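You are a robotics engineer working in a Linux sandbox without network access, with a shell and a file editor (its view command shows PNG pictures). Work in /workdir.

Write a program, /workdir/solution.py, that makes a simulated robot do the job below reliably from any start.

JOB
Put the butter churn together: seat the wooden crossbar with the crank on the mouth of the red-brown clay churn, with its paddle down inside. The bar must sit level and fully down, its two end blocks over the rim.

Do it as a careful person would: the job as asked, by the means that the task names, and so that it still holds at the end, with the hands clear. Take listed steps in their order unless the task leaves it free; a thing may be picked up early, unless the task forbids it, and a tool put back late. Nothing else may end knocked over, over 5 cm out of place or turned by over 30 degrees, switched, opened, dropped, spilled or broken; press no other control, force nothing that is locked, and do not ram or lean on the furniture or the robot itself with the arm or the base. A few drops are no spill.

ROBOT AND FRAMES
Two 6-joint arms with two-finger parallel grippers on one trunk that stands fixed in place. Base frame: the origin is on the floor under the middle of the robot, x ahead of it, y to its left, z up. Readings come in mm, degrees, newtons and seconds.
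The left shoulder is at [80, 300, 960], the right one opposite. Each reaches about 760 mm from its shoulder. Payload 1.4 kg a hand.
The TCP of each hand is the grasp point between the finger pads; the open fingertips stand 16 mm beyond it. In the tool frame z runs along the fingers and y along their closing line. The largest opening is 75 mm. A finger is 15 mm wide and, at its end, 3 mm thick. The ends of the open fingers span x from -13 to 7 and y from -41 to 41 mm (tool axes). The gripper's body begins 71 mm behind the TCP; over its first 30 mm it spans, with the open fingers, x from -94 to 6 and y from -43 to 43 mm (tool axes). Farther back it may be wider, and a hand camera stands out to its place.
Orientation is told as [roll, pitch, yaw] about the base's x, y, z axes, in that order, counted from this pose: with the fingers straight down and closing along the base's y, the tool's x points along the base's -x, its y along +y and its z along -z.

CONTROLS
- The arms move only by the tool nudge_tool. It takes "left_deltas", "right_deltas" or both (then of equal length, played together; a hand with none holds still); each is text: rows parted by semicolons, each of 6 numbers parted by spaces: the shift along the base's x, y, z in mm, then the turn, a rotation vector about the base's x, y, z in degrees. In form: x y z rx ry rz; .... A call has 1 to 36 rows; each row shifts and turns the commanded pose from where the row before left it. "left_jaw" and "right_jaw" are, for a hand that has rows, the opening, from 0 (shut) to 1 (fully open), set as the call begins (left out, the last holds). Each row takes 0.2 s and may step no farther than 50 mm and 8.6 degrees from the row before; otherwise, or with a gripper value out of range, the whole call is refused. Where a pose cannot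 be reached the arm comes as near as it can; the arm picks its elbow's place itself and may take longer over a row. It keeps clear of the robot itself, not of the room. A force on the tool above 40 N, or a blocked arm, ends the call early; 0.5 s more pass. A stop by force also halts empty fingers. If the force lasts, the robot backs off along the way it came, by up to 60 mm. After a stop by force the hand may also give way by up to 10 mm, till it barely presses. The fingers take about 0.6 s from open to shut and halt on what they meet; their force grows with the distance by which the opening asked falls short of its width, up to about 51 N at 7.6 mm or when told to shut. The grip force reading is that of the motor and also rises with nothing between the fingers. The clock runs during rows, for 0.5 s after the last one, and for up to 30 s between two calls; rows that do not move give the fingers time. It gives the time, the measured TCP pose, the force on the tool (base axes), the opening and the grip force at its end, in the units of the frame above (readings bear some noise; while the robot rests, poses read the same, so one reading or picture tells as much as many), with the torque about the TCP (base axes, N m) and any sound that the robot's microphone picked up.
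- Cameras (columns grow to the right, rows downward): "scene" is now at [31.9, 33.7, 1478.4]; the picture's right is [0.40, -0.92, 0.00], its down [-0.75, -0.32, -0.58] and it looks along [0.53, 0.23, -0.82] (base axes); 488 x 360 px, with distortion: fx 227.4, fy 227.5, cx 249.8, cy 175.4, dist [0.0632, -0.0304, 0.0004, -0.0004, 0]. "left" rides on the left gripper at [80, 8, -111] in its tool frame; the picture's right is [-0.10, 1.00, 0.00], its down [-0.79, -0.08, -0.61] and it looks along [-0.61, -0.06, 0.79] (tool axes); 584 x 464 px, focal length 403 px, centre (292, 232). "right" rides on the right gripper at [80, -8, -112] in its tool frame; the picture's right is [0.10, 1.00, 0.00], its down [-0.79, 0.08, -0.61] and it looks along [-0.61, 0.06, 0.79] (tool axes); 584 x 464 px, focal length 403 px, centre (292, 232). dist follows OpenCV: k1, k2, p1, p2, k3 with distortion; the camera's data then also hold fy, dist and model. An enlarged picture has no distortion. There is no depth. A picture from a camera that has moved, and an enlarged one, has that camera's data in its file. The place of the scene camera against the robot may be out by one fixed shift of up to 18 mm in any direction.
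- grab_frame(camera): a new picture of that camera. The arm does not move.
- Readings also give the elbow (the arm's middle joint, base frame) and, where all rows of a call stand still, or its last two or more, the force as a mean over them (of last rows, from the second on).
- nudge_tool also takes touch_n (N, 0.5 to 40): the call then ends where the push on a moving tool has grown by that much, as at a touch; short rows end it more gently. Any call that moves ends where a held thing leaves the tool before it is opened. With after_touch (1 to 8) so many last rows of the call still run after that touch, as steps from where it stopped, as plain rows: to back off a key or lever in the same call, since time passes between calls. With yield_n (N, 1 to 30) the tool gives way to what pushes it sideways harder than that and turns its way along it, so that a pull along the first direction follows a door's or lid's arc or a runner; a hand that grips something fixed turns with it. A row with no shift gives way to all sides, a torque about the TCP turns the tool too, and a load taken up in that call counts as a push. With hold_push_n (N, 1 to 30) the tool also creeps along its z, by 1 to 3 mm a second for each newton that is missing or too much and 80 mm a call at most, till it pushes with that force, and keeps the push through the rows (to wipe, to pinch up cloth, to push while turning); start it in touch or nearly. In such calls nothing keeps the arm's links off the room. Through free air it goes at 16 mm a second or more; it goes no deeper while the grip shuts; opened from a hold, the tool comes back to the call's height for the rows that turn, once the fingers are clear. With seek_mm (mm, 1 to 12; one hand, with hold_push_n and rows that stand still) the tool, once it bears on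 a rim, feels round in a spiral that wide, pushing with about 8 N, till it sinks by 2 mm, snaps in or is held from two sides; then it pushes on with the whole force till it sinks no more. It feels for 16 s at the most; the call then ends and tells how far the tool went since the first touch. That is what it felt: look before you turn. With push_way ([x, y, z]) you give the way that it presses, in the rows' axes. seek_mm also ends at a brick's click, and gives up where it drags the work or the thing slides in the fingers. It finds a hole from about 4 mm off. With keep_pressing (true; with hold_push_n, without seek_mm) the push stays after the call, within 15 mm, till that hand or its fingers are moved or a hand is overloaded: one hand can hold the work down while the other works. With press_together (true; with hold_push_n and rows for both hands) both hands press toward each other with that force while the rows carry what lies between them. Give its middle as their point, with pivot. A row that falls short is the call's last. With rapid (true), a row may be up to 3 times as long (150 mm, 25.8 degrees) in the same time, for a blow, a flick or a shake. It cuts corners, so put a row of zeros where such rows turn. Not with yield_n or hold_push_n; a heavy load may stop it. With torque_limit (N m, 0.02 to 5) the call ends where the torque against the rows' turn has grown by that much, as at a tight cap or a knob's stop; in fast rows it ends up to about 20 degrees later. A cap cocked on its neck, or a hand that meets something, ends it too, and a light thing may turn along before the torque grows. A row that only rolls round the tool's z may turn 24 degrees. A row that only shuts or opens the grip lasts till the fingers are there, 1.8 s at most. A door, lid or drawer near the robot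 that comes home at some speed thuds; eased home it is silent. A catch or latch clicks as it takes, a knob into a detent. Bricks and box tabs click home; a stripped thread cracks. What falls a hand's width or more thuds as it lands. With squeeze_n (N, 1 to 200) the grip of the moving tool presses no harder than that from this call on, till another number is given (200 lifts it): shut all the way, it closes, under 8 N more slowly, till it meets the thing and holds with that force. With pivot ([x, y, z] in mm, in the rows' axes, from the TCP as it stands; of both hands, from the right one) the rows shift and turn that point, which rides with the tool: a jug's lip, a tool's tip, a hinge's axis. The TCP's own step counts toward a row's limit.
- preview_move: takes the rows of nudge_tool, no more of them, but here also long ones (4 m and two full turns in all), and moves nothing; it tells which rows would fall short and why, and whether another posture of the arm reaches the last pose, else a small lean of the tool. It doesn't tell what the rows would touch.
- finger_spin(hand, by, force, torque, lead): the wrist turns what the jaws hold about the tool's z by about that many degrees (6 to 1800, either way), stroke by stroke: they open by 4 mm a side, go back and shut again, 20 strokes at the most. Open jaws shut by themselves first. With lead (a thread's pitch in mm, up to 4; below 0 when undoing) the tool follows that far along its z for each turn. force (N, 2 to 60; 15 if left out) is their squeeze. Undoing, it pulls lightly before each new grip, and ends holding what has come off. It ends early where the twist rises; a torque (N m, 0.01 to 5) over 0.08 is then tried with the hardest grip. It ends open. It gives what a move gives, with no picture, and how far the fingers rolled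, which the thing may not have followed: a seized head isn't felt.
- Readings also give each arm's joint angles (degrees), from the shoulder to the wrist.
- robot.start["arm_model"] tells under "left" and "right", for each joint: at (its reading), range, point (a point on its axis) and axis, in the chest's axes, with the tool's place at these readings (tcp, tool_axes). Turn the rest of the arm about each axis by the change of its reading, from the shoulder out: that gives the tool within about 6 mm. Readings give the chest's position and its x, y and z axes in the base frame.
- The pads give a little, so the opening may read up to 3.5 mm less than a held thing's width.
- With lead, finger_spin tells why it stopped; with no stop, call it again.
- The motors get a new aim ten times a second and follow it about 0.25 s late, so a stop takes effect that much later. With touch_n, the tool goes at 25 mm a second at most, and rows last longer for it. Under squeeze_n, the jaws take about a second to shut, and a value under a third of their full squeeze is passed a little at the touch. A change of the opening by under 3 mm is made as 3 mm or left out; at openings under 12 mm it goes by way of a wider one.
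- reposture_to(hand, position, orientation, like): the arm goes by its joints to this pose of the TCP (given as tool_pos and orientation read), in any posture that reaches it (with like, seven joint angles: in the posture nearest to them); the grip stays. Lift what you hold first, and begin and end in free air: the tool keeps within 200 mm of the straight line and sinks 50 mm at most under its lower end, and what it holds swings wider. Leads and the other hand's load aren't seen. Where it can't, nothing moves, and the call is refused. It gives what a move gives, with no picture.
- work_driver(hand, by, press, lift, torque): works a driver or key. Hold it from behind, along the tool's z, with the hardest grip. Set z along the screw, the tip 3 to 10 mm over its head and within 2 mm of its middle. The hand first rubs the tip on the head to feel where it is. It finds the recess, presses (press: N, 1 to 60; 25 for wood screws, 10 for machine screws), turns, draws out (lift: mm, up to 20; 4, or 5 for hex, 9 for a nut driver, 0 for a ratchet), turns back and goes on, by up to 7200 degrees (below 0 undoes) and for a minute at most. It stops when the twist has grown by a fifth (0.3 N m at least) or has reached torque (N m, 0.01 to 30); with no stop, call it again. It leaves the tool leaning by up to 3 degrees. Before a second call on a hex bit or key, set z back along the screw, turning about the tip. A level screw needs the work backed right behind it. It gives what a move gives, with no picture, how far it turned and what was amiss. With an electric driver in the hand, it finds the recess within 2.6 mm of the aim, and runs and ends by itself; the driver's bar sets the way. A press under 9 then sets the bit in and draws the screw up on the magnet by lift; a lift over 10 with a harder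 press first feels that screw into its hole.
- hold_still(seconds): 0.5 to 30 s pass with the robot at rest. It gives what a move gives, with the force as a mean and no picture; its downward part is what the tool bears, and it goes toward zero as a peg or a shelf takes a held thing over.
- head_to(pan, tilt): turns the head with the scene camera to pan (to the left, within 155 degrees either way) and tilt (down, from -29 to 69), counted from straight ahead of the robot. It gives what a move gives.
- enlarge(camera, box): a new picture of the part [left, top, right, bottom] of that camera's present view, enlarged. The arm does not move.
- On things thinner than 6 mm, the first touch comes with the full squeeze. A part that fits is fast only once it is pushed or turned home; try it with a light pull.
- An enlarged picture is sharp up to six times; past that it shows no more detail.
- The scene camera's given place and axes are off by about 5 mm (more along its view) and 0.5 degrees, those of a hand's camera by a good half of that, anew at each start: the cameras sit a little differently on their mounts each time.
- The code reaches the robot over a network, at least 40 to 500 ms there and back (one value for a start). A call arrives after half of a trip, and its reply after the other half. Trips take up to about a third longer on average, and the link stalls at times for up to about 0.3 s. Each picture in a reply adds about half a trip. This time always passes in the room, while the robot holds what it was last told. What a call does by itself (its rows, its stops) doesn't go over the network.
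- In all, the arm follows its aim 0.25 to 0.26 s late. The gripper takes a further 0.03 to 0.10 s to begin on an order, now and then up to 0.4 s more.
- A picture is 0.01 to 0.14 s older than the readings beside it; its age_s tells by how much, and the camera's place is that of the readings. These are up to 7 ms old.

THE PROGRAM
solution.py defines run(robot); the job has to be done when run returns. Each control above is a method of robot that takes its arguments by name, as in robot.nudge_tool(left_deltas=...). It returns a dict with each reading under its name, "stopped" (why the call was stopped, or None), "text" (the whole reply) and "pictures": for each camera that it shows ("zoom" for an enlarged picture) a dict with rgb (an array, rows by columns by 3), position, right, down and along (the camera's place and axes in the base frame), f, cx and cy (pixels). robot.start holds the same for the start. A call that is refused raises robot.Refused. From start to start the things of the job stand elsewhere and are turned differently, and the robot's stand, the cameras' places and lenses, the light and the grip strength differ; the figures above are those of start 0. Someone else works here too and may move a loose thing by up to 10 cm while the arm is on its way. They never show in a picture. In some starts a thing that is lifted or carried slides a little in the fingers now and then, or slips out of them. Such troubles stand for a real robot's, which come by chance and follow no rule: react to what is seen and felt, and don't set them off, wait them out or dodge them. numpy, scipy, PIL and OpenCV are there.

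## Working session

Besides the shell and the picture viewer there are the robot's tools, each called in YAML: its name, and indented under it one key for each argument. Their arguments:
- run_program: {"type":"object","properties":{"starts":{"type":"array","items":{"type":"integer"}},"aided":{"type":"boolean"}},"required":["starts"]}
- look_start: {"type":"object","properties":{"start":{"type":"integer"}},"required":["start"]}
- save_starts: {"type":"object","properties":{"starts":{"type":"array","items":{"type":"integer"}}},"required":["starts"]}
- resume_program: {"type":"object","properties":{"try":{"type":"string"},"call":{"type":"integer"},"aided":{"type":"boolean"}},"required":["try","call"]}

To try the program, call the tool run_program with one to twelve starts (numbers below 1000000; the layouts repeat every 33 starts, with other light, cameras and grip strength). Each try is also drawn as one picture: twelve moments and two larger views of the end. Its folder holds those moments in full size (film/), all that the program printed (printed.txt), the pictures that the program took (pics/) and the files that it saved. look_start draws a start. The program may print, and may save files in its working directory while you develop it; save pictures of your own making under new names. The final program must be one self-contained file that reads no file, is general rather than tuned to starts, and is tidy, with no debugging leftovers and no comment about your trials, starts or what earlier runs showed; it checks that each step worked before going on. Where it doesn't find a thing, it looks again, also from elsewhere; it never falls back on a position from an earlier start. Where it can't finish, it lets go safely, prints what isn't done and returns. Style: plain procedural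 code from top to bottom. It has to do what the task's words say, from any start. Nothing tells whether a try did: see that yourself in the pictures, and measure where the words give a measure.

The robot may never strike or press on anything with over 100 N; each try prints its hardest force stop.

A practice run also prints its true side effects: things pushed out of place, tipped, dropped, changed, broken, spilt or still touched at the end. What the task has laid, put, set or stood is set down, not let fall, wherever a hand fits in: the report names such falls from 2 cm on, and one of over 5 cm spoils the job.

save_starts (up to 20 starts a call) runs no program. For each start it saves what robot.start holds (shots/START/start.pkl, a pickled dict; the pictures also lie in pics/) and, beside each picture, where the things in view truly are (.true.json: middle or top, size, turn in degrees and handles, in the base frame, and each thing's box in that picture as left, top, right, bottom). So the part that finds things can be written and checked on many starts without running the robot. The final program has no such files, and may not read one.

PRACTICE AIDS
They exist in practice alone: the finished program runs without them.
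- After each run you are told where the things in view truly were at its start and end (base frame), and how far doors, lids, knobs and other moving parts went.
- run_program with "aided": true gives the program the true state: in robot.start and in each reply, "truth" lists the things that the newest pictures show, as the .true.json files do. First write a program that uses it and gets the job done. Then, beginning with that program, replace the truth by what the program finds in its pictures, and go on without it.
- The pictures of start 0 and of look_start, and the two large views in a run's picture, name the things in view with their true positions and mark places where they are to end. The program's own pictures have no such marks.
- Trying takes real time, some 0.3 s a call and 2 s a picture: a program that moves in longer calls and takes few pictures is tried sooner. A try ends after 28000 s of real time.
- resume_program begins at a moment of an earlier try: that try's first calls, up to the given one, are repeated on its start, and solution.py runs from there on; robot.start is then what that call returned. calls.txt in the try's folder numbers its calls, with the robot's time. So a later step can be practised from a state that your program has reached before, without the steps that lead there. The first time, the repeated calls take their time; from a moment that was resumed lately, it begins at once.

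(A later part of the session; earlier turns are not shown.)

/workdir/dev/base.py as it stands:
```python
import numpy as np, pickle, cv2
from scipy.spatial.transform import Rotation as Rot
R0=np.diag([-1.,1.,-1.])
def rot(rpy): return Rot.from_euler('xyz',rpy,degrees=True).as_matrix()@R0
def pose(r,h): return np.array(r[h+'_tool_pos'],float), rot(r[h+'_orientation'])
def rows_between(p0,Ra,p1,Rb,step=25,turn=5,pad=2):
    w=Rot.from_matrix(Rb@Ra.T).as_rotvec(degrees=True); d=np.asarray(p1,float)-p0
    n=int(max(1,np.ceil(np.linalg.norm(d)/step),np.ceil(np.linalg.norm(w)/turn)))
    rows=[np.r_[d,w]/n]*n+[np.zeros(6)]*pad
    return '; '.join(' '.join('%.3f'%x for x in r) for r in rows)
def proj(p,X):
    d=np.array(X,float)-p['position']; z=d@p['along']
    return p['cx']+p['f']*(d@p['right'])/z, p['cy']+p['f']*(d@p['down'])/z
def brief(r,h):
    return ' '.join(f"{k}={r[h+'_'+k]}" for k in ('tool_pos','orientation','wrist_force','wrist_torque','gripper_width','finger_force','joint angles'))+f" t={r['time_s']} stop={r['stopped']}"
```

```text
truly, parts that move: churn crank turns from 0 (shut) to 360 (open) degrees: 0 at the start, -0.2 to 1.4 on the way, 1.4 at the end; linen top drawer slides from 0 (shut) to 360 (open) mm: 0 at the start, 0 to 0 on the way, 0 at the end
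h=20.4 finger_force=51.3 joint angles=[28.0, 25.8, 0.0, 103.2, -34.4, 95.0, 0.9] t=34.2 stop=None [-1.9, -0.26, -0.36]
   z975 crossbar [639.0, -53.0, 978.0] 167.0 3 | crank [618.0, -50.0, 949.0] 0.4 [[581.0, -37.0, 1034.0]] |  churn [640.0, -52.0, 876.0] -121.0 0
   z975 crossbar [639.0, -54.0, 978.0] 167.0 3 | crank [618.0, -50.0, 949.0] 0.4 [[581.0, -37.0, 1034.0]] |  churn [640.0, -52.0, 876.0] -121.0 0
[ 596.  -29. 1007.] -> tool_pos=[596.2, -29.5, 1005.7] orientation=[2.2, -84.6, 20.9] wrist_force=[-0.1, -0.8, 0.0] wrist_torque=[0.06, 0.12, -0.02] gripper_width=20.4 finger_force=51.2 joint angles=[28.1, 28.1, 0.0, 104.2, -36.9, 95.0, 0.7] t=36.0 stop=None [-0.81, -0.18, -0.73]
   z958 crossbar [640.0, -53.0, 956.0] 167.0 4 | crank [619.0, -50.0, 927.0] 0.4 [[583.0, -36.0, 1012.0]] |  churn [640.0, -52.0, 876.0] -121.0 0
   z958 crossbar [640.0, -53.0, 956.0] 167.0 4 | crank [619.0, -50.0, 927.0] 0.4 [[583.0, -36.0, 1012.0]] |  churn [640.0, -52.0, 876.0] -121.0 0
[596. -28. 998.] -> tool_pos=[596.5, -28.7, 999.2] orientation=[-0.2, -85.0, 23.4] wrist_force=[-0.4, 0.8, -0.2] wrist_torque=[0.03, 0.26, -0.03] gripper_width=20.4 finger_force=50.8 joint angles=[28.2, 29.0, 0.0, 104.9, -39.0, 95.0, 0.4] t=37.4 stop=None [-0.12, 0.06, 0.14]
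   z948 crossbar [641.0, -53.0, 950.0] 167.0 4 | crank [620.0, -50.0, 921.0] 0.2 [[584.0, -36.0, 1006.0]] |  churn [640.0, -52.0, 876.0] -121.0 0
   z948 crossbar [641.0, -53.0, 950.0] 167.0 4 | crank [620.0, -50.0, 921.0] 0.2 [[584.0, -36.0, 1006.0]] |  churn [640.0, -52.0, 876.0] -121.0 0
tool_pos=[599.2, -27.8, 1011.7] orientation=[-0.3, -88.0, 23.4] wrist_force=[0.8, 0.2, -0.9] wrist_torque=[-0.04, 0.12, 0.0] gripper_width=75.1 finger_force=0.0 joint angles=[28.2, 29.0, 0.0, 105.0, -42.1, 95.0, 0.2] t=39.9 stop=None
   open crossbar [641.0, -53.0, 947.0] 167.0 0 | crank [620.0, -49.0, 918.0] 1.4 [[583.0, -41.0, 1003.0]] |  churn [640.0, -52.0, 876.0] -121.0 0
[ 508.  -67. 1020.] -> tool_pos=[512.3, -64.3, 1027.6] orientation=[-3.8, -86.8, 27.0] wrist_force=[3.3, 0.6, -0.8] wrist_torque=[0.01, -0.07, 0.02] gripper_width=75.1 finger_force=0.0 joint angles=[29.6, 8.9, 0.0, 127.5, -43.1, 96.5, 0.1] t=42.3 stop=None [3.94, 1.76, -1.26]
   back crossbar [641.0, -53.0, 947.0] 167.0 0 | crank [620.0, -49.0, 918.0] 1.4 [[583.0, -41.0, 1003.0]] |  churn [640.0, -52.0, 876.0] -121.0 0
   end crossbar [641.0, -53.0, 947.0] 167.0 0 | crank [620.0, -49.0, 918.0] 1.4 [[583.0, -41.0, 1003.0]] |  churn [640.0, -52.0, 876.0] -121.0 0

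start 9: the program ran to its end; ended at 59 s after 51 calls; force stops 0; side effects: none; picture: runs/007_start9/film.png
truly, at the start (base frame, mm): churn crossbar middle [630.0, 150.0, 933.0], turned -180.0 degrees; churn crank middle [609.0, 150.0, 905.0], turned to 0.0 degrees (shut 0.0, open 360.0); butter churn middle [645.0, -65.0, 876.0], turned 72.0 degrees; linen top drawer middle [671.0, -400.0, 606.0], slid to 0.0 (shut 0.0, open 360.0); beetroot middle [800.0, -280.0, 826.0], turned -24.0 degrees; batter cup middle [799.0, 320.0, 838.0], turned 170.0 degrees; peanut bowl middle [821.0, -411.0, 821.0], turned -36.0 degrees
truly, at the end (base frame, mm): churn crossbar middle [645.0, -66.0, 947.0], turned 179.0 degrees; churn crank middle [624.0, -68.0, 918.0], turned to 5.6 degrees (shut 0.0, open 360.0); butter churn middle [645.0, -65.0, 876.0], turned 72.0 degrees; beetroot middle [800.0, -280.0, 826.0], turned -24.0 degrees; coconut half middle [850.0, -140.0, 826.0], turned -180.0 degrees; coconut half middle [850.0, -20.0, 826.0], turned -180.0 degrees; batter cup middle [799.0, 320.0, 838.0], turned 170.0 degrees; lime half middle [822.0, 78.0, 811.0], turned 123.0 degrees
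truly, parts that move: churn crank turns from 0 (shut) to 360 (open) degrees: 0 at the start, 0 to 6.1 on the way, 5.6 at the end; linen top drawer slides from 0 (shut) to 360 (open) mm: 0 at the start, 0 to 0 on the way, 0 at the end
-0.01] gripper_width=21.9 finger_force=60.2 joint angles=[24.3, 20.7, 0.0, 111.4, -37.4, 92.5, 0.2] t=46.9 stop=None [-0.73, -0.14, -0.17]
   z975 crossbar [645.0, -66.0, 975.0] 179.0 1 | crank [623.0, -67.0, 947.0] 6.1 [[586.0, -73.0, 1032.0]] |  churn [645.0, -65.0, 876.0] 72.0 0
   z975 crossbar [645.0, -66.0, 975.0] 179.0 1 | crank [623.0, -67.0, 947.0] 6.1 [[586.0, -73.0, 1032.0]] |  churn [645.0, -65.0, 876.0] 72.0 0
[ 584.  -70. 1007.] -> tool_pos=[582.5, -71.4, 1006.4] orientation=[0.4, -85.0, 21.5] wrist_force=[-0.8, 0.4, -1.1] wrist_torque=[-0.04, 0.14, -0.03] gripper_width=21.9 finger_force=60.3 joint angles=[24.3, 22.5, 0.0, 113.2, -40.7, 92.5, 0.3] t=49.5 stop=None [-0.22, 0.44, -0.1]
   z958 crossbar [644.0, -66.0, 957.0] 179.0 2 | crank [622.0, -68.0, 929.0] 6.1 [[585.0, -73.0, 1014.0]] |  churn [645.0, -65.0, 876.0] 72.0 0
   z958 crossbar [644.0, -66.0, 957.0] 179.0 2 | crank [622.0, -68.0, 929.0] 6.1 [[585.0, -73.0, 1014.0]] |  churn [645.0, -65.0, 876.0] 72.0 0
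[584. -70. 997.] -> tool_pos=[583.8, -70.2, 998.3] orientation=[0.3, -84.9, 21.6] wrist_force=[0.2, -0.6, -1.0] wrist_torque=[-0.06, 0.21, -0.01] gripper_width=21.9 finger_force=60.0 joint angles=[24.4, 23.6, 0.0, 113.5, -42.0, 92.5, 0.2] t=51.8 stop=None [-0.01, 0.25, 0.84]
   z948 crossbar [645.0, -66.0, 949.0] 179.0 2 | crank [623.0, -67.0, 921.0] 6.1 [[586.0, -73.0, 1007.0]] |  churn [645.0, -65.0, 876.0] 72.0 0
   z948 crossbar [645.0, -66.0, 949.0] 179.0 2 | crank [623.0, -67.0, 921.0] 6.1 [[586.0, -73.0, 1007.0]] |  churn [645.0, -65.0, 876.0] 72.0 0
tool_pos=[587.4, -68.3, 1015.6] orientation=[6.2, -89.0, 15.7] wrist_force=[-1.0, -0.3, -1.6] wrist_torque=[0.02, 0.04, 0.0] gripper_width=75.0 finger_force=0.0 joint angles=[24.4, 23.6, 0.0, 113.4, -46.0, 92.5, 0.1] t=55.2 stop=None
   open crossbar [645.0, -66.0, 947.0] 179.0 0 | crank [624.0, -68.0, 918.0] 5.6 [[585.0, -71.0, 1003.0]] |  churn [645.0, -65.0, 876.0] 72.0 0
[ 495. -105. 1024.] -> tool_pos=[499.1, -104.7, 1033.0] orientation=[-1.4, -86.5, 23.3] wrist_force=[4.0, 0.6, -0.9] wrist_torque=[0.03, -0.04, 0.07] gripper_width=75.0 finger_force=0.1 joint angles=[25.0, 1.9, 0.0, 133.5, -41.9, 93.1, 0.1] t=58.3 stop=None [4.6, 1.31, -1.0]
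   back crossbar [645.0, -66.0, 947.0] 179.0 0 | crank [624.0, -68.0, 918.0] 5.6 [[585.0, -71.0, 1003.0]] |  churn [645.0, -65.0, 876.0] 72.0 0
   end crossbar [645.0, -66.0, 947.0] 179.0 0 | crank [624.0, -68.0, 918.0] 5.6 [[585.0, -71.0, 1003.0]] |  churn [645.0, -65.0, 876.0] 72.0 0

start 10: the program ran to its end; ended at 40 s after 51 calls; force stops 0; side effects: none; picture: runs/007_start10/film.png
truly, at the start (base frame, mm): churn crossbar middle [680.0, 150.0, 933.0], turned -180.0 degrees; churn crank middle [659.0, 150.0, 905.0], turned to 0.0 degrees (shut 0.0, open 360.0); butter churn middle [685.0, -36.0, 876.0], turned 101.0 degrees; linen top drawer middle [721.0, -400.0, 606.0], slid to 0.0 (shut 0.0, open 360.0)
truly, at the end (base frame, mm): churn crossbar middle [686.0, -36.0, 947.0], turned 166.0 degrees; churn crank middle [665.0, -31.0, 918.0], turned to -0.9 degrees (shut 0.0, open 360.0); butter churn middle [685.0, -36.0, 876.0], turned 101.0 degrees; coconut half middle [900.0, -20.0, 826.0], turned -180.0 degrees; coconut half middle [900.0, -140.0, 826.0], turned -180.0 degrees; linen top drawer middle [721.0, -400.0, 606.0], slid to 0.0 (shut 0.0, open 360.0); lime half middle [928.0, 103.0, 811.0], turned 45.0 degrees
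truly, parts that move: churn crank turns from 0 (shut) to 360 (open) degrees: 0 at the start, -0.9 to 0.6 on the way, -0.9 at the end; linen top drawer slides from 0 (shut) to 360 (open) mm: 0 at the start, 0 to 0 on the way, 0 at the end
dth=21.3 finger_force=60.7 joint angles=[29.9, 37.5, 0.0, 78.0, -16.1, 91.5, 0.4] t=31.1 stop=None [4.38, -3.21, -0.86]
   z975 crossbar [683.0, -37.0, 980.0] 166.0 4 | crank [661.0, -31.0, 952.0] 0.4 [[627.0, -26.0, 1039.0]] |  churn [685.0, -36.0, 876.0] 101.0 0
   z975 crossbar [683.0, -37.0, 980.0] 166.0 4 | crank [661.0, -31.0, 952.0] 0.4 [[627.0, -26.0, 1039.0]] |  churn [685.0, -36.0, 876.0] 101.0 0
[ 634.  -23. 1013.] -> tool_pos=[631.9, -22.0, 1024.6] orientation=[-1.0, -80.7, -27.4] wrist_force=[-0.4, -1.5, -0.2] wrist_torque=[0.04, 0.17, 0.04] gripper_width=21.3 finger_force=59.6 joint angles=[29.7, 37.8, 0.0, 80.2, -18.7, 91.3, 0.4] t=32.8 stop=None [1.45, -1.5, -0.29]
   z958 crossbar [683.0, -35.0, 971.0] 166.0 3 | crank [662.0, -29.0, 943.0] 0.4 [[627.0, -24.0, 1029.0]] |  churn [685.0, -36.0, 876.0] 101.0 0
   z958 crossbar [683.0, -35.0, 971.0] 166.0 3 | crank [662.0, -29.0, 943.0] 0.4 [[627.0, -24.0, 1029.0]] |  churn [685.0, -36.0, 876.0] 101.0 0
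[ 634.  -23. 1002.] -> tool_pos=[634.4, -23.5, 1005.3] orientation=[-0.6, -80.9, -27.8] wrist_force=[1.2, -1.4, 0.4] wrist_torque=[0.01, 0.2, 0.03] gripper_width=21.3 finger_force=60.4 joint angles=[29.7, 39.6, 0.0, 81.8, -22.3, 91.3, 0.3] t=34.6 stop=None [-0.04, -0.54, 0.34]
   z948 crossbar [686.0, -36.0, 952.0] 166.0 3 | crank [664.0, -30.0, 924.0] 0.6 [[629.0, -25.0, 1010.0]] |  churn [685.0, -36.0, 876.0] 101.0 0
   z948 crossbar [686.0, -36.0, 952.0] 166.0 3 | crank [664.0, -30.0, 924.0] 0.6 [[629.0, -25.0, 1010.0]] |  churn [685.0, -36.0, 876.0] 101.0 0
tool_pos=[638.4, -24.8, 1018.7] orientation=[1.1, -84.1, -29.3] wrist_force=[-0.2, -0.6, -0.9] wrist_torque=[0.0, 0.09, -0.01] gripper_width=75.0 finger_force=0.1 joint angles=[29.7, 39.6, 0.0, 81.7, -25.5, 91.4, 0.0] t=36.9 stop=None
   open crossbar [686.0, -36.0, 947.0] 166.0 0 | crank [665.0, -31.0, 918.0] -0.9 [[628.0, -21.0, 1003.0]] |  churn [685.0, -36.0, 876.0] 101.0 0
[ 552.   22. 1036.] -> tool_pos=[554.1, 22.0, 1043.3] orientation=[1.3, -81.3, -29.6] wrist_force=[3.8, -1.8, -0.4] wrist_torque=[-0.04, -0.1, -0.01] gripper_width=75.0 finger_force=0.0 joint angles=[29.8, 17.6, 0.0, 106.6, -25.5, 91.5, 0.0] t=39.3 stop=None [5.42, -3.15, -0.29]
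   back crossbar [686.0, -36.0, 947.0] 166.0 0 | crank [665.0, -31.0, 918.0] -0.9 [[628.0, -21.0, 1003.0]] |  churn [685.0, -36.0, 876.0] 101.0 0
   end crossbar [686.0, -36.0, 947.0] 166.0 0 | crank [665.0, -31.0, 918.0] -0.9 [[628.0, -21.0, 1003.0]] |  churn [685.0, -36.0, 876.0] 101.0 0

start 11: the program ran to its end; ended at 45 s after 51 calls; force stops 0; side effects: none; picture: runs/007_start11/film.png
truly, at the start (base frame, mm): churn crossbar middle [630.0, 150.0, 933.0], turned -180.0 degrees; butter churn middle [601.0, -221.0, 876.0], turned 176.0 degrees; churn crank middle [609.0, 150.0, 905.0], turned to 0.0 degrees (shut 0.0, open 360.0); linen top drawer middle [671.0, -400.0, 606.0], slid to 0.0 (shut 0.0, open 360.0); batter cup middle [799.0, 320.0, 838.0], turned 170.0 degrees; peanut bowl middle [821.0, -411.0, 821.0], turned -36.0 degrees
truly, at the end (base frame, mm): churn crossbar middle [602.0, -221.0, 947.0], turned 169.0 degrees; churn crank middle [581.0, -219.0, 918.0], turned to 5.9 degrees (shut 0.0, open 360.0); butter churn middle [601.0, -221.0, 876.0], turned 176.0 degrees; batter cup middle [799.0, 320.0, 838.0], turned 170.0 degrees
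truly, parts that move: churn crank turns from 0 (shut) to 360 (open) degrees: 0 at the start, 0 to 5.9 on the way, 5.9 at the end; linen top drawer slides from 0 (shut) to 360 (open) mm: 0 at the start, 0 to 0 on the way, 0 at the end
rce=50.1 joint angles=[11.3, 4.5, 0.0, 133.4, -42.9, 92.6, 0.6] t=36.7 stop=None [-1.28, 0.37, -0.47]
   z975 crossbar [601.0, -220.0, 974.0] 169.0 2 | crank [580.0, -219.0, 945.0] 5.0 [[540.0, -212.0, 1029.0]] |  churn [601.0, -221.0, 876.0] 176.0 0
   z975 crossbar [601.0, -220.0, 974.0] 169.0 2 | crank [580.0, -219.0, 945.0] 5.0 [[540.0, -212.0, 1029.0]] |  churn [601.0, -221.0, 876.0] 176.0 0
[ 537. -214. 1000.] -> tool_pos=[536.3, -213.2, 1000.7] orientation=[0.6, -85.0, 7.7] wrist_force=[0.1, 1.4, -0.6] wrist_torque=[0.0, 0.2, 0.01] gripper_width=22.3 finger_force=49.8 joint angles=[11.3, 6.7, 0.0, 135.5, -47.2, 93.0, 0.3] t=38.3 stop=None [0.98, 0.26, 0.89]
   z958 crossbar [600.0, -221.0, 959.0] 169.0 3 | crank [579.0, -220.0, 930.0] 5.0 [[539.0, -213.0, 1013.0]] |  churn [601.0, -221.0, 876.0] 176.0 0
   z958 crossbar [600.0, -221.0, 959.0] 169.0 3 | crank [579.0, -220.0, 929.0] 5.0 [[539.0, -213.0, 1013.0]] |  churn [601.0, -221.0, 876.0] 176.0 0
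[ 537. -213.  990.] -> tool_pos=[538.0, -213.2, 992.4] orientation=[1.4, -85.4, 6.9] wrist_force=[0.0, 0.0, 0.2] wrist_torque=[0.03, 0.19, -0.01] gripper_width=22.3 finger_force=50.1 joint angles=[11.3, 8.5, 0.0, 136.1, -50.0, 93.0, 0.4] t=40.0 stop=None [0.09, 0.25, 0.8]
   z948 crossbar [602.0, -221.0, 951.0] 169.0 3 | crank [582.0, -220.0, 922.0] 4.8 [[541.0, -213.0, 1005.0]] |  churn [601.0, -221.0, 876.0] 176.0 0
   z948 crossbar [602.0, -221.0, 951.0] 169.0 3 | crank [582.0, -220.0, 922.0] 4.8 [[541.0, -213.0, 1005.0]] |  churn [601.0, -221.0, 876.0] 176.0 0
tool_pos=[541.8, -213.1, 1010.2] orientation=[6.9, -89.6, 1.4] wrist_force=[0.0, 0.6, 0.3] wrist_torque=[0.04, 0.14, -0.03] gripper_width=74.9 finger_force=0.1 joint angles=[11.2, 8.6, 0.0, 136.1, -54.3, 92.9, 0.1] t=42.4 stop=None
   open crossbar [602.0, -221.0, 947.0] 169.0 0 | crank [581.0, -219.0, 918.0] 5.9 [[542.0, -216.0, 1003.0]] |  churn [601.0, -221.0, 876.0] 176.0 0
[ 443. -227. 1019.] -> tool_pos=[447.2, -227.7, 1028.9] orientation=[-1.4, -86.6, 9.7] wrist_force=[5.3, -0.2, -0.6] wrist_torque=[0.04, -0.06, 0.08] gripper_width=74.9 finger_force=0.1 joint angles=[12.2, -18.3, 0.0, 151.4, -39.6, 93.9, 0.2] t=44.9 stop=None [4.59, -0.18, 0.24]
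   back crossbar [602.0, -221.0, 947.0] 169.0 0 | crank [581.0, -219.0, 918.0] 5.9 [[542.0, -216.0, 1003.0]] |  churn [601.0, -221.0, 876.0] 176.0 0
   end crossbar [602.0, -221.0, 947.0] 169.0 0 | crank [581.0, -219.0, 918.0] 5.9 [[542.0, -216.0, 1003.0]] |  churn [601.0, -221.0, 876.0] 176.0 0

start 12: the program ran to its end; ended at 54 s after 51 calls; force stops 0; side effects: none; picture: runs/007_start12/film.png
truly, at the start (base frame, mm): churn crossbar middle [630.0, 100.0, 933.0], turned -180.0 degrees; butter churn middle [611.0, -244.0, 876.0], turned -120.0 degrees; churn crank middle [609.0, 100.0, 905.0], turned to 0.0 degrees (shut 0.0, open 360.0); batter cup middle [799.0, 270.0, 838.0], turned 170.0 degrees; linen top drawer middle [671.0, -450.0, 606.0], slid to 0.0 (shut 0.0, open 360.0)
truly, at the end (base frame, mm): churn crossbar middle [611.0, -244.0, 947.0], turned 146.0 degrees; churn crank middle [594.0, -232.0, 918.0], turned to -0.6 degrees (shut 0.0, open 360.0); butter churn middle [611.0, -244.0, 876.0], turned -120.0 degrees; batter cup middle [799.0, 270.0, 838.0], turned 170.0 degrees; coconut half middle [850.0, -190.0, 826.0], turned -180.0 degrees
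truly, parts that move: churn crank turns from 0 (shut) to 360 (open) degrees: 0 at the start, -0.6 to 0 on the way, -0.6 at the end; linen top drawer slides from 0 (shut) to 360 (open) mm: 0 at the start, 0 to 0 on the way, 0 at the end
.0, 0.0, 126.3, -41.6, 95.7, 0.7] t=43.4 stop=None [-0.09, -0.91, 0.9]
   z975 crossbar [611.0, -245.0, 977.0] 146.0 2 | crank [594.0, -233.0, 948.0] -0.4 [[560.0, -213.0, 1032.0]] |  churn [611.0, -244.0, 876.0] -120.0 0
   z975 crossbar [611.0, -245.0, 977.0] 146.0 2 | crank [594.0, -233.0, 948.0] -0.4 [[560.0, -213.0, 1032.0]] |  churn [611.0, -244.0, 876.0] -120.0 0
[ 566. -211. 1002.] -> tool_pos=[565.4, -212.2, 1000.9] orientation=[1.8, -84.6, 4.2] wrist_force=[0.1, -0.8, 1.1] wrist_torque=[0.02, 0.2, 0.02] gripper_width=22.2 finger_force=50.6 joint angles=[11.6, 12.2, 0.0, 128.1, -44.9, 95.7, 0.7] t=45.6 stop=None [0.44, -0.31, 0.72]
   z958 crossbar [610.0, -245.0, 956.0] 146.0 1 | crank [592.0, -232.0, 927.0] -0.4 [[559.0, -212.0, 1012.0]] |  churn [611.0, -244.0, 876.0] -120.0 0
   z958 crossbar [610.0, -245.0, 956.0] 146.0 1 | crank [592.0, -232.0, 927.0] -0.4 [[559.0, -212.0, 1012.0]] |  churn [611.0, -244.0, 876.0] -120.0 0
[ 566. -211.  993.] -> tool_pos=[566.6, -210.7, 993.0] orientation=[-3.9, -84.9, 9.5] wrist_force=[0.0, -0.2, 0.1] wrist_torque=[0.07, 0.22, 0.03] gripper_width=22.2 finger_force=49.9 joint angles=[12.1, 13.9, 0.0, 128.7, -47.5, 96.5, 0.2] t=47.7 stop=None [-0.24, -0.78, 1.1]
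   z948 crossbar [611.0, -244.0, 949.0] 146.0 1 | crank [594.0, -232.0, 920.0] -0.4 [[561.0, -211.0, 1004.0]] |  churn [611.0, -244.0, 876.0] -120.0 0
   z948 crossbar [611.0, -244.0, 949.0] 146.0 1 | crank [594.0, -232.0, 920.0] -0.4 [[561.0, -211.0, 1004.0]] |  churn [611.0, -244.0, 876.0] -120.0 0
tool_pos=[570.9, -210.4, 1011.5] orientation=[7.6, -89.2, -2.1] wrist_force=[-0.6, -0.2, -0.9] wrist_torque=[-0.02, 0.11, -0.03] gripper_width=74.5 finger_force=0.0 joint angles=[12.0, 13.8, 0.0, 128.6, -51.6, 96.5, 0.2] t=50.7 stop=None
   open crossbar [611.0, -244.0, 947.0] 146.0 0 | crank [594.0, -232.0, 918.0] -0.6 [[562.0, -210.0, 1003.0]] |  churn [611.0, -244.0, 876.0] -120.0 0
[ 472. -220. 1020.] -> tool_pos=[474.9, -217.7, 1030.8] orientation=[-5.9, -87.2, 12.2] wrist_force=[2.5, 0.0, 0.1] wrist_torque=[0.06, -0.09, 0.04] gripper_width=74.5 finger_force=0.0 joint angles=[14.4, -10.5, 0.0, 146.1, -42.8, 98.1, 0.1] t=53.6 stop=None [2.45, -0.14, -0.38]
   back crossbar [611.0, -244.0, 947.0] 146.0 0 | crank [594.0, -232.0, 918.0] -0.6 [[562.0, -210.0, 1003.0]] |  churn [611.0, -244.0, 876.0] -120.0 0
   end crossbar [611.0, -244.0, 947.0] 146.0 0 | crank [594.0, -232.0, 918.0] -0.6 [[562.0, -210.0, 1003.0]] |  churn [611.0, -244.0, 876.0] -120.0 0

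start 13: the program ran to its end; ended at 44 s after 51 calls; force stops 0; side effects: none; picture: runs/007_start13/film.png
truly, at the start (base frame, mm): churn crossbar middle [630.0, 150.0, 933.0], turned -180.0 degrees; butter churn middle [557.0, -137.0, 876.0], turned 91.0 degrees; churn crank middle [609.0, 150.0, 905.0], turned to 0.0 degrees (shut 0.0, open 360.0); linen top drawer middle [671.0, -400.0, 606.0], slid to 0.0 (shut 0.0, open 360.0); batter cup middle [799.0, 320.0, 838.0], turned 170.0 degrees; beetroot middle [800.0, -280.0, 826.0], turned -24.0 degrees; peanut bowl middle [821.0, -411.0, 821.0], turned -36.0 degrees
truly, at the end (base frame, mm): churn crossbar middle [557.0, -138.0, 947.0], turned 154.0 degrees; churn crank middle [538.0, -128.0, 918.0], turned to -1.4 degrees (shut 0.0, open 360.0); butter churn middle [557.0, -137.0, 876.0], turned 91.0 degrees; linen top drawer middle [671.0, -400.0, 606.0], slid to 0.0 (shut 0.0, open 360.0); beetroot middle [800.0, -280.0, 826.0], turned -24.0 degrees; peanut bowl middle [821.0, -411.0, 821.0], turned -36.0 degrees
truly, parts that move: churn crank turns from 0 (shut) to 360 (open) degrees: 0 at the start, -1.4 to 0 on the way, -1.4 at the end; linen top drawer slides from 0 (shut) to 360 (open) mm: 0 at the start, 0 to 0 on the way, 0 at the end
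int angles=[44.1, 28.0, 0.0, 94.1, -22.1, 92.6, 0.3] t=34.8 stop=None [0.29, 0.28, -0.16]
   z975 crossbar [557.0, -138.0, 976.0] 154.0 3 | crank [537.0, -128.0, 948.0] -0.2 [[505.0, -114.0, 1035.0]] |  churn [557.0, -137.0, 876.0] 91.0 0
   z975 crossbar [557.0, -138.0, 976.0] 154.0 3 | crank [537.0, -128.0, 948.0] -0.2 [[505.0, -114.0, 1035.0]] |  churn [557.0, -137.0, 876.0] 91.0 0
[ 505. -120. 1011.] -> tool_pos=[504.7, -119.1, 1011.2] orientation=[0.6, -80.0, -42.0] wrist_force=[-0.1, -0.1, 0.2] wrist_torque=[0.1, 0.17, -0.01] gripper_width=21.1 finger_force=56.3 joint angles=[44.0, 29.1, 0.0, 96.7, -25.8, 92.6, 0.4] t=36.5 stop=None [0.32, -0.42, 0.52]
   z958 crossbar [556.0, -137.0, 958.0] 154.0 3 | crank [536.0, -127.0, 931.0] -0.2 [[504.0, -113.0, 1017.0]] |  churn [557.0, -137.0, 876.0] 91.0 0
   z958 crossbar [556.0, -137.0, 958.0] 154.0 3 | crank [536.0, -127.0, 931.0] -0.2 [[504.0, -113.0, 1017.0]] |  churn [557.0, -137.0, 876.0] 91.0 0
[ 506. -119. 1001.] -> tool_pos=[505.8, -119.5, 1003.7] orientation=[-0.2, -80.3, -41.1] wrist_force=[-1.3, 1.3, -1.0] wrist_torque=[0.1, 0.13, 0.02] gripper_width=21.1 finger_force=55.9 joint angles=[43.9, 29.9, 0.0, 97.5, -27.7, 92.6, 0.5] t=38.2 stop=None [-1.8, 1.04, -0.33]
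   z948 crossbar [557.0, -138.0, 951.0] 154.0 3 | crank [537.0, -128.0, 923.0] -0.2 [[504.0, -114.0, 1009.0]] |  churn [557.0, -137.0, 876.0] 91.0 0
   z948 crossbar [557.0, -138.0, 951.0] 154.0 3 | crank [537.0, -128.0, 923.0] -0.2 [[504.0, -114.0, 1009.0]] |  churn [557.0, -137.0, 876.0] 91.0 0
tool_pos=[509.3, -122.5, 1017.8] orientation=[-1.8, -83.8, -39.4] wrist_force=[-0.1, 0.4, 0.0] wrist_torque=[0.07, 0.06, 0.0] gripper_width=74.4 finger_force=0.1 joint angles=[43.9, 29.9, 0.0, 97.5, -31.2, 92.6, 0.5] t=40.8 stop=None
   open crossbar [557.0, -138.0, 947.0] 154.0 0 | crank [538.0, -128.0, 918.0] -1.4 [[504.0, -111.0, 1003.0]] |  churn [557.0, -137.0, 876.0] 91.0 0
[ 435.  -57. 1035.] -> tool_pos=[438.7, -60.0, 1043.7] orientation=[0.2, -81.8, -41.7] wrist_force=[2.6, -1.7, -0.6] wrist_torque=[-0.03, 0.0, -0.03] gripper_width=74.4 finger_force=0.0 joint angles=[44.4, 8.6, 0.0, 118.4, -28.7, 92.9, 0.4] t=43.4 stop=None [3.91, -2.79, 0.07]
   back crossbar [557.0, -138.0, 947.0] 154.0 0 | crank [538.0, -128.0, 918.0] -1.4 [[504.0, -111.0, 1003.0]] |  churn [557.0, -137.0, 876.0] 91.0 0
   end crossbar [557.0, -138.0, 947.0] 154.0 0 | crank [538.0, -128.0, 918.0] -1.4 [[504.0, -111.0, 1003.0]] |  churn [557.0, -137.0, 876.0] 91.0 0
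```

```bash
cd /workdir; cp solution.py dev/proto_aided.py; for s in 5 9 11; do echo == $s; grep -E "^   (at|shut|lift|up|over|z1033) " runs/007_start$s/printed.txt | cut -c1-120 | uniq; done; grep -l -i "sound\|slid\|slip" runs/007*/printed.txt
```

```text
== 5
   at crossbar [681.0, 100.0, 933.0] 171.0 0 | crank [660.0, 100.0, 905.0] 9.0 [[621.0, 100.0, 989.0]] |  churn [679.0, 
   shut crossbar [686.0, 126.0, 934.0] -148.0 1 | crank [669.0, 114.0, 905.0] 1.8 [[636.0, 94.0, 990.0]] |  churn [679.0
   shut crossbar [686.0, 126.0, 934.0] -148.0 1 | crank [669.0, 114.0, 905.0] 1.9 [[636.0, 94.0, 990.0]] |  churn [679.0
   lift crossbar [686.0, 126.0, 934.0] -148.0 2 | crank [668.0, 113.0, 906.0] 1.8 [[636.0, 94.0, 991.0]] |  churn [679.0
   up crossbar [647.0, 98.0, 1039.0] -148.0 11 | crank [626.0, 83.0, 1015.0] 1.8 [[606.0, 73.0, 1105.0]] |  churn [679.0
   over crossbar [690.0, -117.0, 1119.0] -168.0 3 | crank [668.0, -123.0, 1091.0] 1.8 [[633.0, -128.0, 1177.0]] |  churn
   z1033 crossbar [676.0, -135.0, 1036.0] -169.0 2 | crank [655.0, -141.0, 1008.0] 1.8 [[618.0, -147.0, 1093.0]] |  chur
== 9
   at crossbar [630.0, 150.0, 933.0] -180.0 0 | crank [609.0, 150.0, 905.0] 0.0 [[570.0, 150.0, 989.0]] |  churn [645.0,
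   shut crossbar [635.0, 171.0, 934.0] -162.0 1 | crank [615.0, 163.0, 905.0] 6.1 [[581.0, 146.0, 991.0]] |  churn [645.
   lift crossbar [634.0, 171.0, 934.0] -162.0 2 | crank [613.0, 162.0, 906.0] 6.1 [[581.0, 147.0, 992.0]] |  churn [645.
   up crossbar [607.0, 157.0, 1061.0] -161.0 8 | crank [585.0, 146.0, 1036.0] 6.1 [[560.0, 135.0, 1125.0]] |  churn [645
   over crossbar [650.0, -55.0, 1125.0] -180.0 1 | crank [628.0, -57.0, 1096.0] 6.1 [[592.0, -62.0, 1182.0]] |  churn [6
   z1033 crossbar [640.0, -68.0, 1037.0] 179.0 2 | crank [618.0, -69.0, 1008.0] 6.1 [[581.0, -75.0, 1094.0]] |  churn [6
== 11
   at crossbar [630.0, 150.0, 933.0] -180.0 0 | crank [609.0, 150.0, 905.0] 0.0 [[570.0, 150.0, 989.0]] |  churn [601.0,
   shut crossbar [636.0, 172.0, 935.0] -159.0 3 | crank [618.0, 162.0, 906.0] 5.0 [[580.0, 148.0, 990.0]] |  churn [601.
   lift crossbar [636.0, 173.0, 935.0] -158.0 3 | crank [617.0, 162.0, 907.0] 5.0 [[581.0, 149.0, 992.0]] |  churn [601.
   up crossbar [614.0, 161.0, 1083.0] -158.0 5 | crank [594.0, 148.0, 1056.0] 5.0 [[562.0, 138.0, 1143.0]] |  churn [601
   over crossbar [602.0, -214.0, 1123.0] 170.0 3 | crank [581.0, -214.0, 1093.0] 5.0 [[541.0, -206.0, 1177.0]] |  churn 
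   z1033 crossbar [595.0, -222.0, 1043.0] 169.0 3 | crank [575.0, -221.0, 1014.0] 5.0 [[533.0, -213.0, 1097.0]] |  churn
```

```bash
cd /workdir; python3 -c "
import pickle,numpy as np,cv2
from PIL import Image
rows=[]
for s in (5,9,11):
    o=pickle.load(open(f'runs/007_start{s}/explore.pkl','rb')); ims=[]
    for tag,r,st in o:
        k,p=list(r['pictures'].items())[0]
        if tag in('pre35','at','shut'):
            im=np.ascontiguousarray(p['rgb'] if k=='zoom' else p['rgb'][::-1,::-1]); im=cv2.resize(im,(400,310))
            im=(255*(im/255.)**0.7).astype(np.uint8)
            cv2.putText(im,f'{s} {tag}',(5,20),0,.7,(0,255,255),2); ims.append(im)
            print(s,tag,st['right_tool_pos'],st['right_orientation'],st['right_wrist_force'])
    rows.append(np.hstack(ims))
Image.fromarray(np.vstack(rows)).save('pics/a.png')
"
```

```text
5 pre35 [593.7, 83.0, 988.4] [4.2, -86.7, 31.6] [-4.8, -2.6, 0.8]
5 at [623.4, 104.5, 985.2] [8.0, -85.9, 28.1] [-5.3, -4.1, 1.3]
5 shut [625.4, 103.2, 988.3] [4.5, -86.2, 31.2] [-5.2, -3.9, 0.3]
5 shut [625.4, 103.2, 988.3] [4.5, -86.2, 31.2] [-5.2, -3.9, 0.3]
9 pre35 [544.4, 127.6, 979.9] [-2.0, -85.3, 43.4] [-4.4, -3.9, 0.4]
9 at [573.2, 152.8, 980.6] [1.9, -85.1, 39.5] [-5.4, -4.1, -0.1]
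9 shut [576.1, 151.6, 983.4] [-2.0, -85.1, 42.9] [-1.9, -2.0, 1.5]
9 shut [576.1, 151.6, 983.4] [-2.0, -85.1, 42.9] [-1.9, -2.0, 1.5]
11 pre35 [545.6, 127.9, 978.7] [-1.9, -85.4, 43.5] [-5.0, -3.6, -0.6]
11 at [573.0, 153.1, 980.8] [0.0, -85.1, 41.6] [-6.8, -5.2, -0.1]
11 shut [574.2, 151.9, 980.8] [-1.9, -84.6, 42.8] [-2.6, -3.1, 0.1]
11 shut [574.2, 151.9, 980.8] [-1.9, -84.6, 42.8] [-2.6, -3.1, 0.1]
```

View /workdir/pics/a.png

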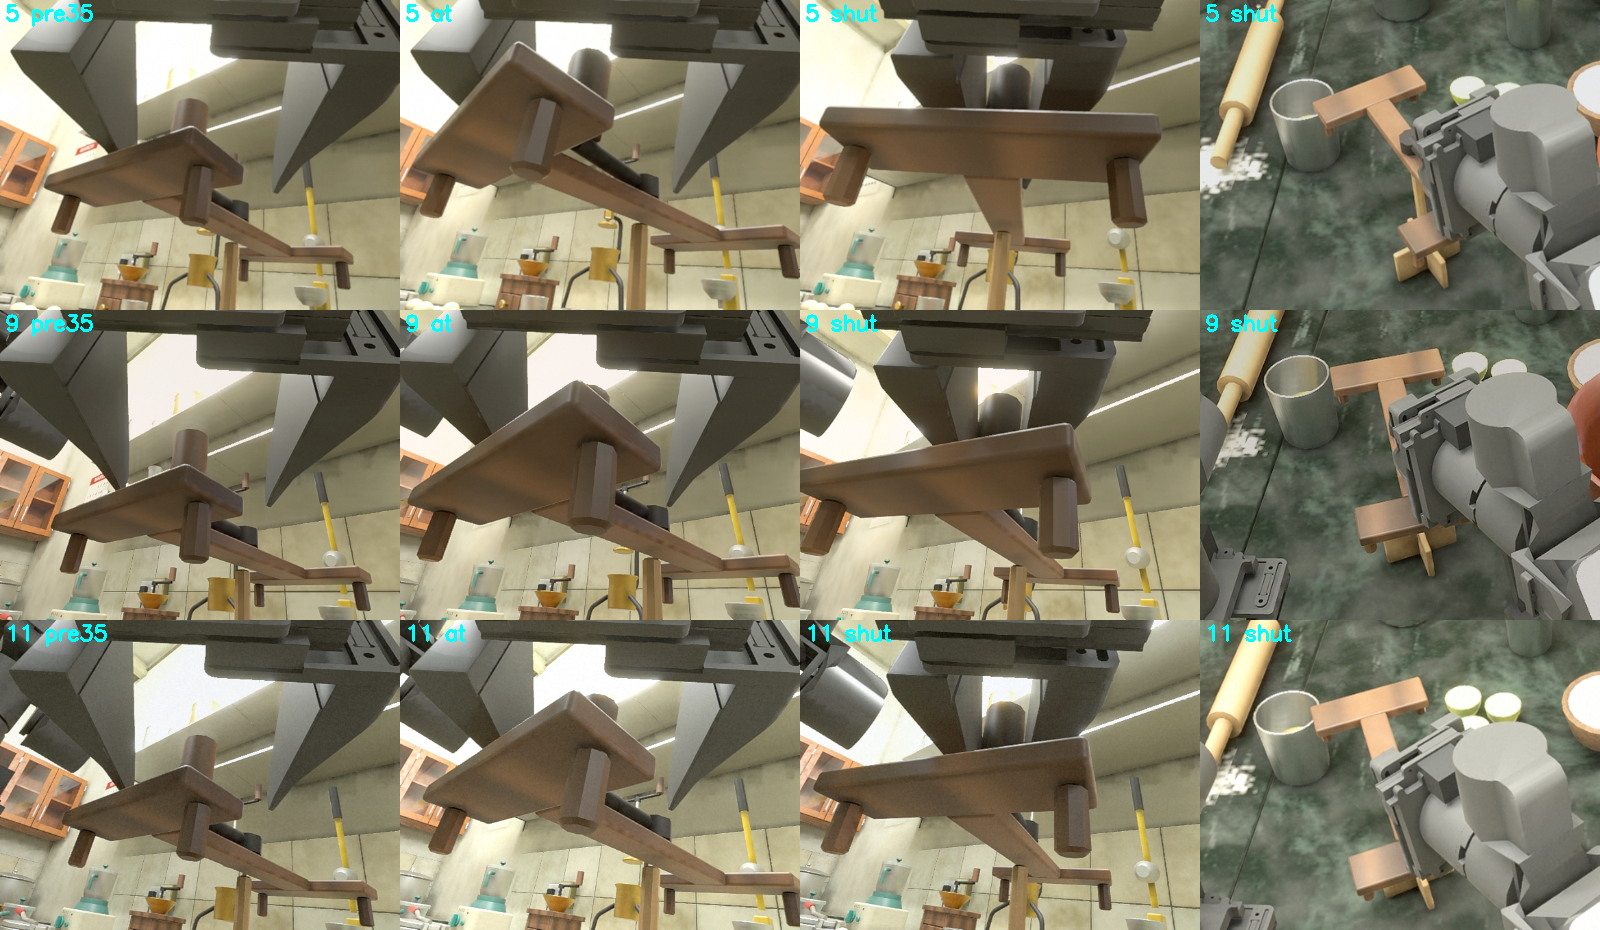

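```bash
cd /workdir; cat dev/base.py > solution.py; cat >> solution.py <<'EOF'
def run(robot):
    out=[]; S={}
    r=robot.head_to(pan=0,tilt=40); S['r']=r
    sc=robot.grab_frame(camera='scene')['pictures']['scene']
    def zoom(X,hw,tag):
        u,v=proj(sc,X); hw=hw*sc['f']/np.linalg.norm(np.array(X)-sc['position'])
        r=robot.enlarge(camera='scene',box=[int(u-hw*1.35),int(v-hw),int(u+hw*1.35),int(v+hw)]); out.append((tag,r,S['r']))
    def go(h,p,R,**kw):
        S['r']=robot.nudge_tool(**{h+'_deltas':rows_between(*pose(S['r'],h),p,R)},**kw); print(brief(S['r'],h)[:80])
    h='right'
    go(h,[380,-300,1000],rot([0,-50,0]))
    P=np.array([380,-30,1130.]); los=P-sc['position']; los/=np.linalg.norm(los)
    z=np.array([0,1.,0]); z-=los*(z@los); z/=np.linalg.norm(z)
    y=-los; R=np.c_[np.cross(y,z),y,z]
    go(h,[400,-150,1100],rot([0,-90,45]))
    go(h,P,R); zoom(P-z*50,110,'side')
    go(h,P,R,right_jaw=0.3); zoom(P-z*50,110,'side')
    x=los; R=np.c_[x,np.cross(z,x),z]
    go(h,P,R); zoom(P-z*50,110,'top')
    go(h,P,R,right_jaw=1); zoom(P-z*50,110,'top')
    pickle.dump(out,open('explore.pkl','wb'))
EOF
```

```text
(no output)
```

run_program:
  starts: [0]
  aided: true

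```text
start 0: the program ran to its end; ended at 22 s after 12 calls; force stops 0; side effects: none; picture: runs/008_start0/film.png
truly, at the start (base frame, mm): churn crossbar middle [630.0, 150.0, 933.0], turned -180.0 degrees; churn crank middle [609.0, 150.0, 905.0], turned to 0.0 degrees (shut 0.0, open 360.0); butter churn middle [655.0, -36.0, 876.0], turned 105.0 degrees; linen top drawer middle [671.0, -400.0, 606.0], slid to 0.0 (shut 0.0, open 360.0); batter cup middle [799.0, 320.0, 838.0], turned 170.0 degrees; beetroot middle [800.0, -280.0, 826.0], turned -24.0 degrees; peanut bowl middle [821.0, -411.0, 821.0], turned -36.0 degrees
truly, at the end (base frame, mm): churn crossbar middle [630.0, 150.0, 933.0], turned -180.0 degrees; churn crank middle [609.0, 150.0, 905.0], turned to 0.0 degrees (shut 0.0, open 360.0); butter churn middle [655.0, -36.0, 876.0], turned 105.0 degrees; batter cup middle [799.0, 320.0, 838.0], turned 170.0 degrees
truly, parts that move: churn crank turns from 0 (shut) to 360 (open) degrees: 0 at the start, 0 to 0 on the way, 0 at the end; linen top drawer slides from 0 (shut) to 360 (open) mm: 0 at the start, 0 to 0 on the way, 0 at the end
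tool_pos=[380.4, -300.1, 1001.4] orientation=[0.2, -49.8, -0.1] wrist_force=[3.1
tool_pos=[400.0, -151.6, 1100.6] orientation=[-136.6, -89.4, -179.0] wrist_force
tool_pos=[379.7, -30.3, 1126.0] orientation=[86.3, -40.3, 0.0] wrist_force=[-2.7
tool_pos=[380.0, -30.0, 1128.8] orientation=[86.8, -40.7, -0.2] wrist_force=[-2.
tool_pos=[382.3, -27.6, 1134.1] orientation=[-85.3, -48.6, 174.5] wrist_force=[3
tool_pos=[378.7, -29.4, 1128.4] orientation=[-85.7, -48.7, 174.5] wrist_force=[2
```

```bash
cd /workdir; python3 -c "
import pickle,numpy as np,cv2,sys
sys.path.insert(0,'dev')
from base import *
from PIL import Image
o=pickle.load(open('runs/008_start0/explore.pkl','rb')); ims=[]
for tag,r,st in o:
    p=r['pictures']['zoom']; im=cv2.resize((255*(p['rgb']/255.)**0.6).astype(np.uint8),None,fx=1.5,fy=1.5,interpolation=cv2.INTER_CUBIC)
    P,R=pose(st,'right')
    for a in range(-100,101,20):
        for z in range(-140,21,20):
            X=P+R@np.array([a,0,z] if tag=='side' else [0,a,z]); u,v=proj(p,X)
            cv2.circle(im,(int(u*1.5),int(v*1.5)),4 if a==0 and z==0 else 2,(255,0,0) if a==0 or z==0 else (0,255,255),-1)
    u,v=proj(p,P+R@np.array([80,-8,-112])); cv2.circle(im,(int(u*1.5),int(v*1.5)),5,(255,0,255),-1)
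    ims.append(im)
Image.fromarray(np.vstack([np.hstack(ims[:2]),np.hstack(ims[2:])])).save('pics/a.png')
"
```

```text
(no output)
```

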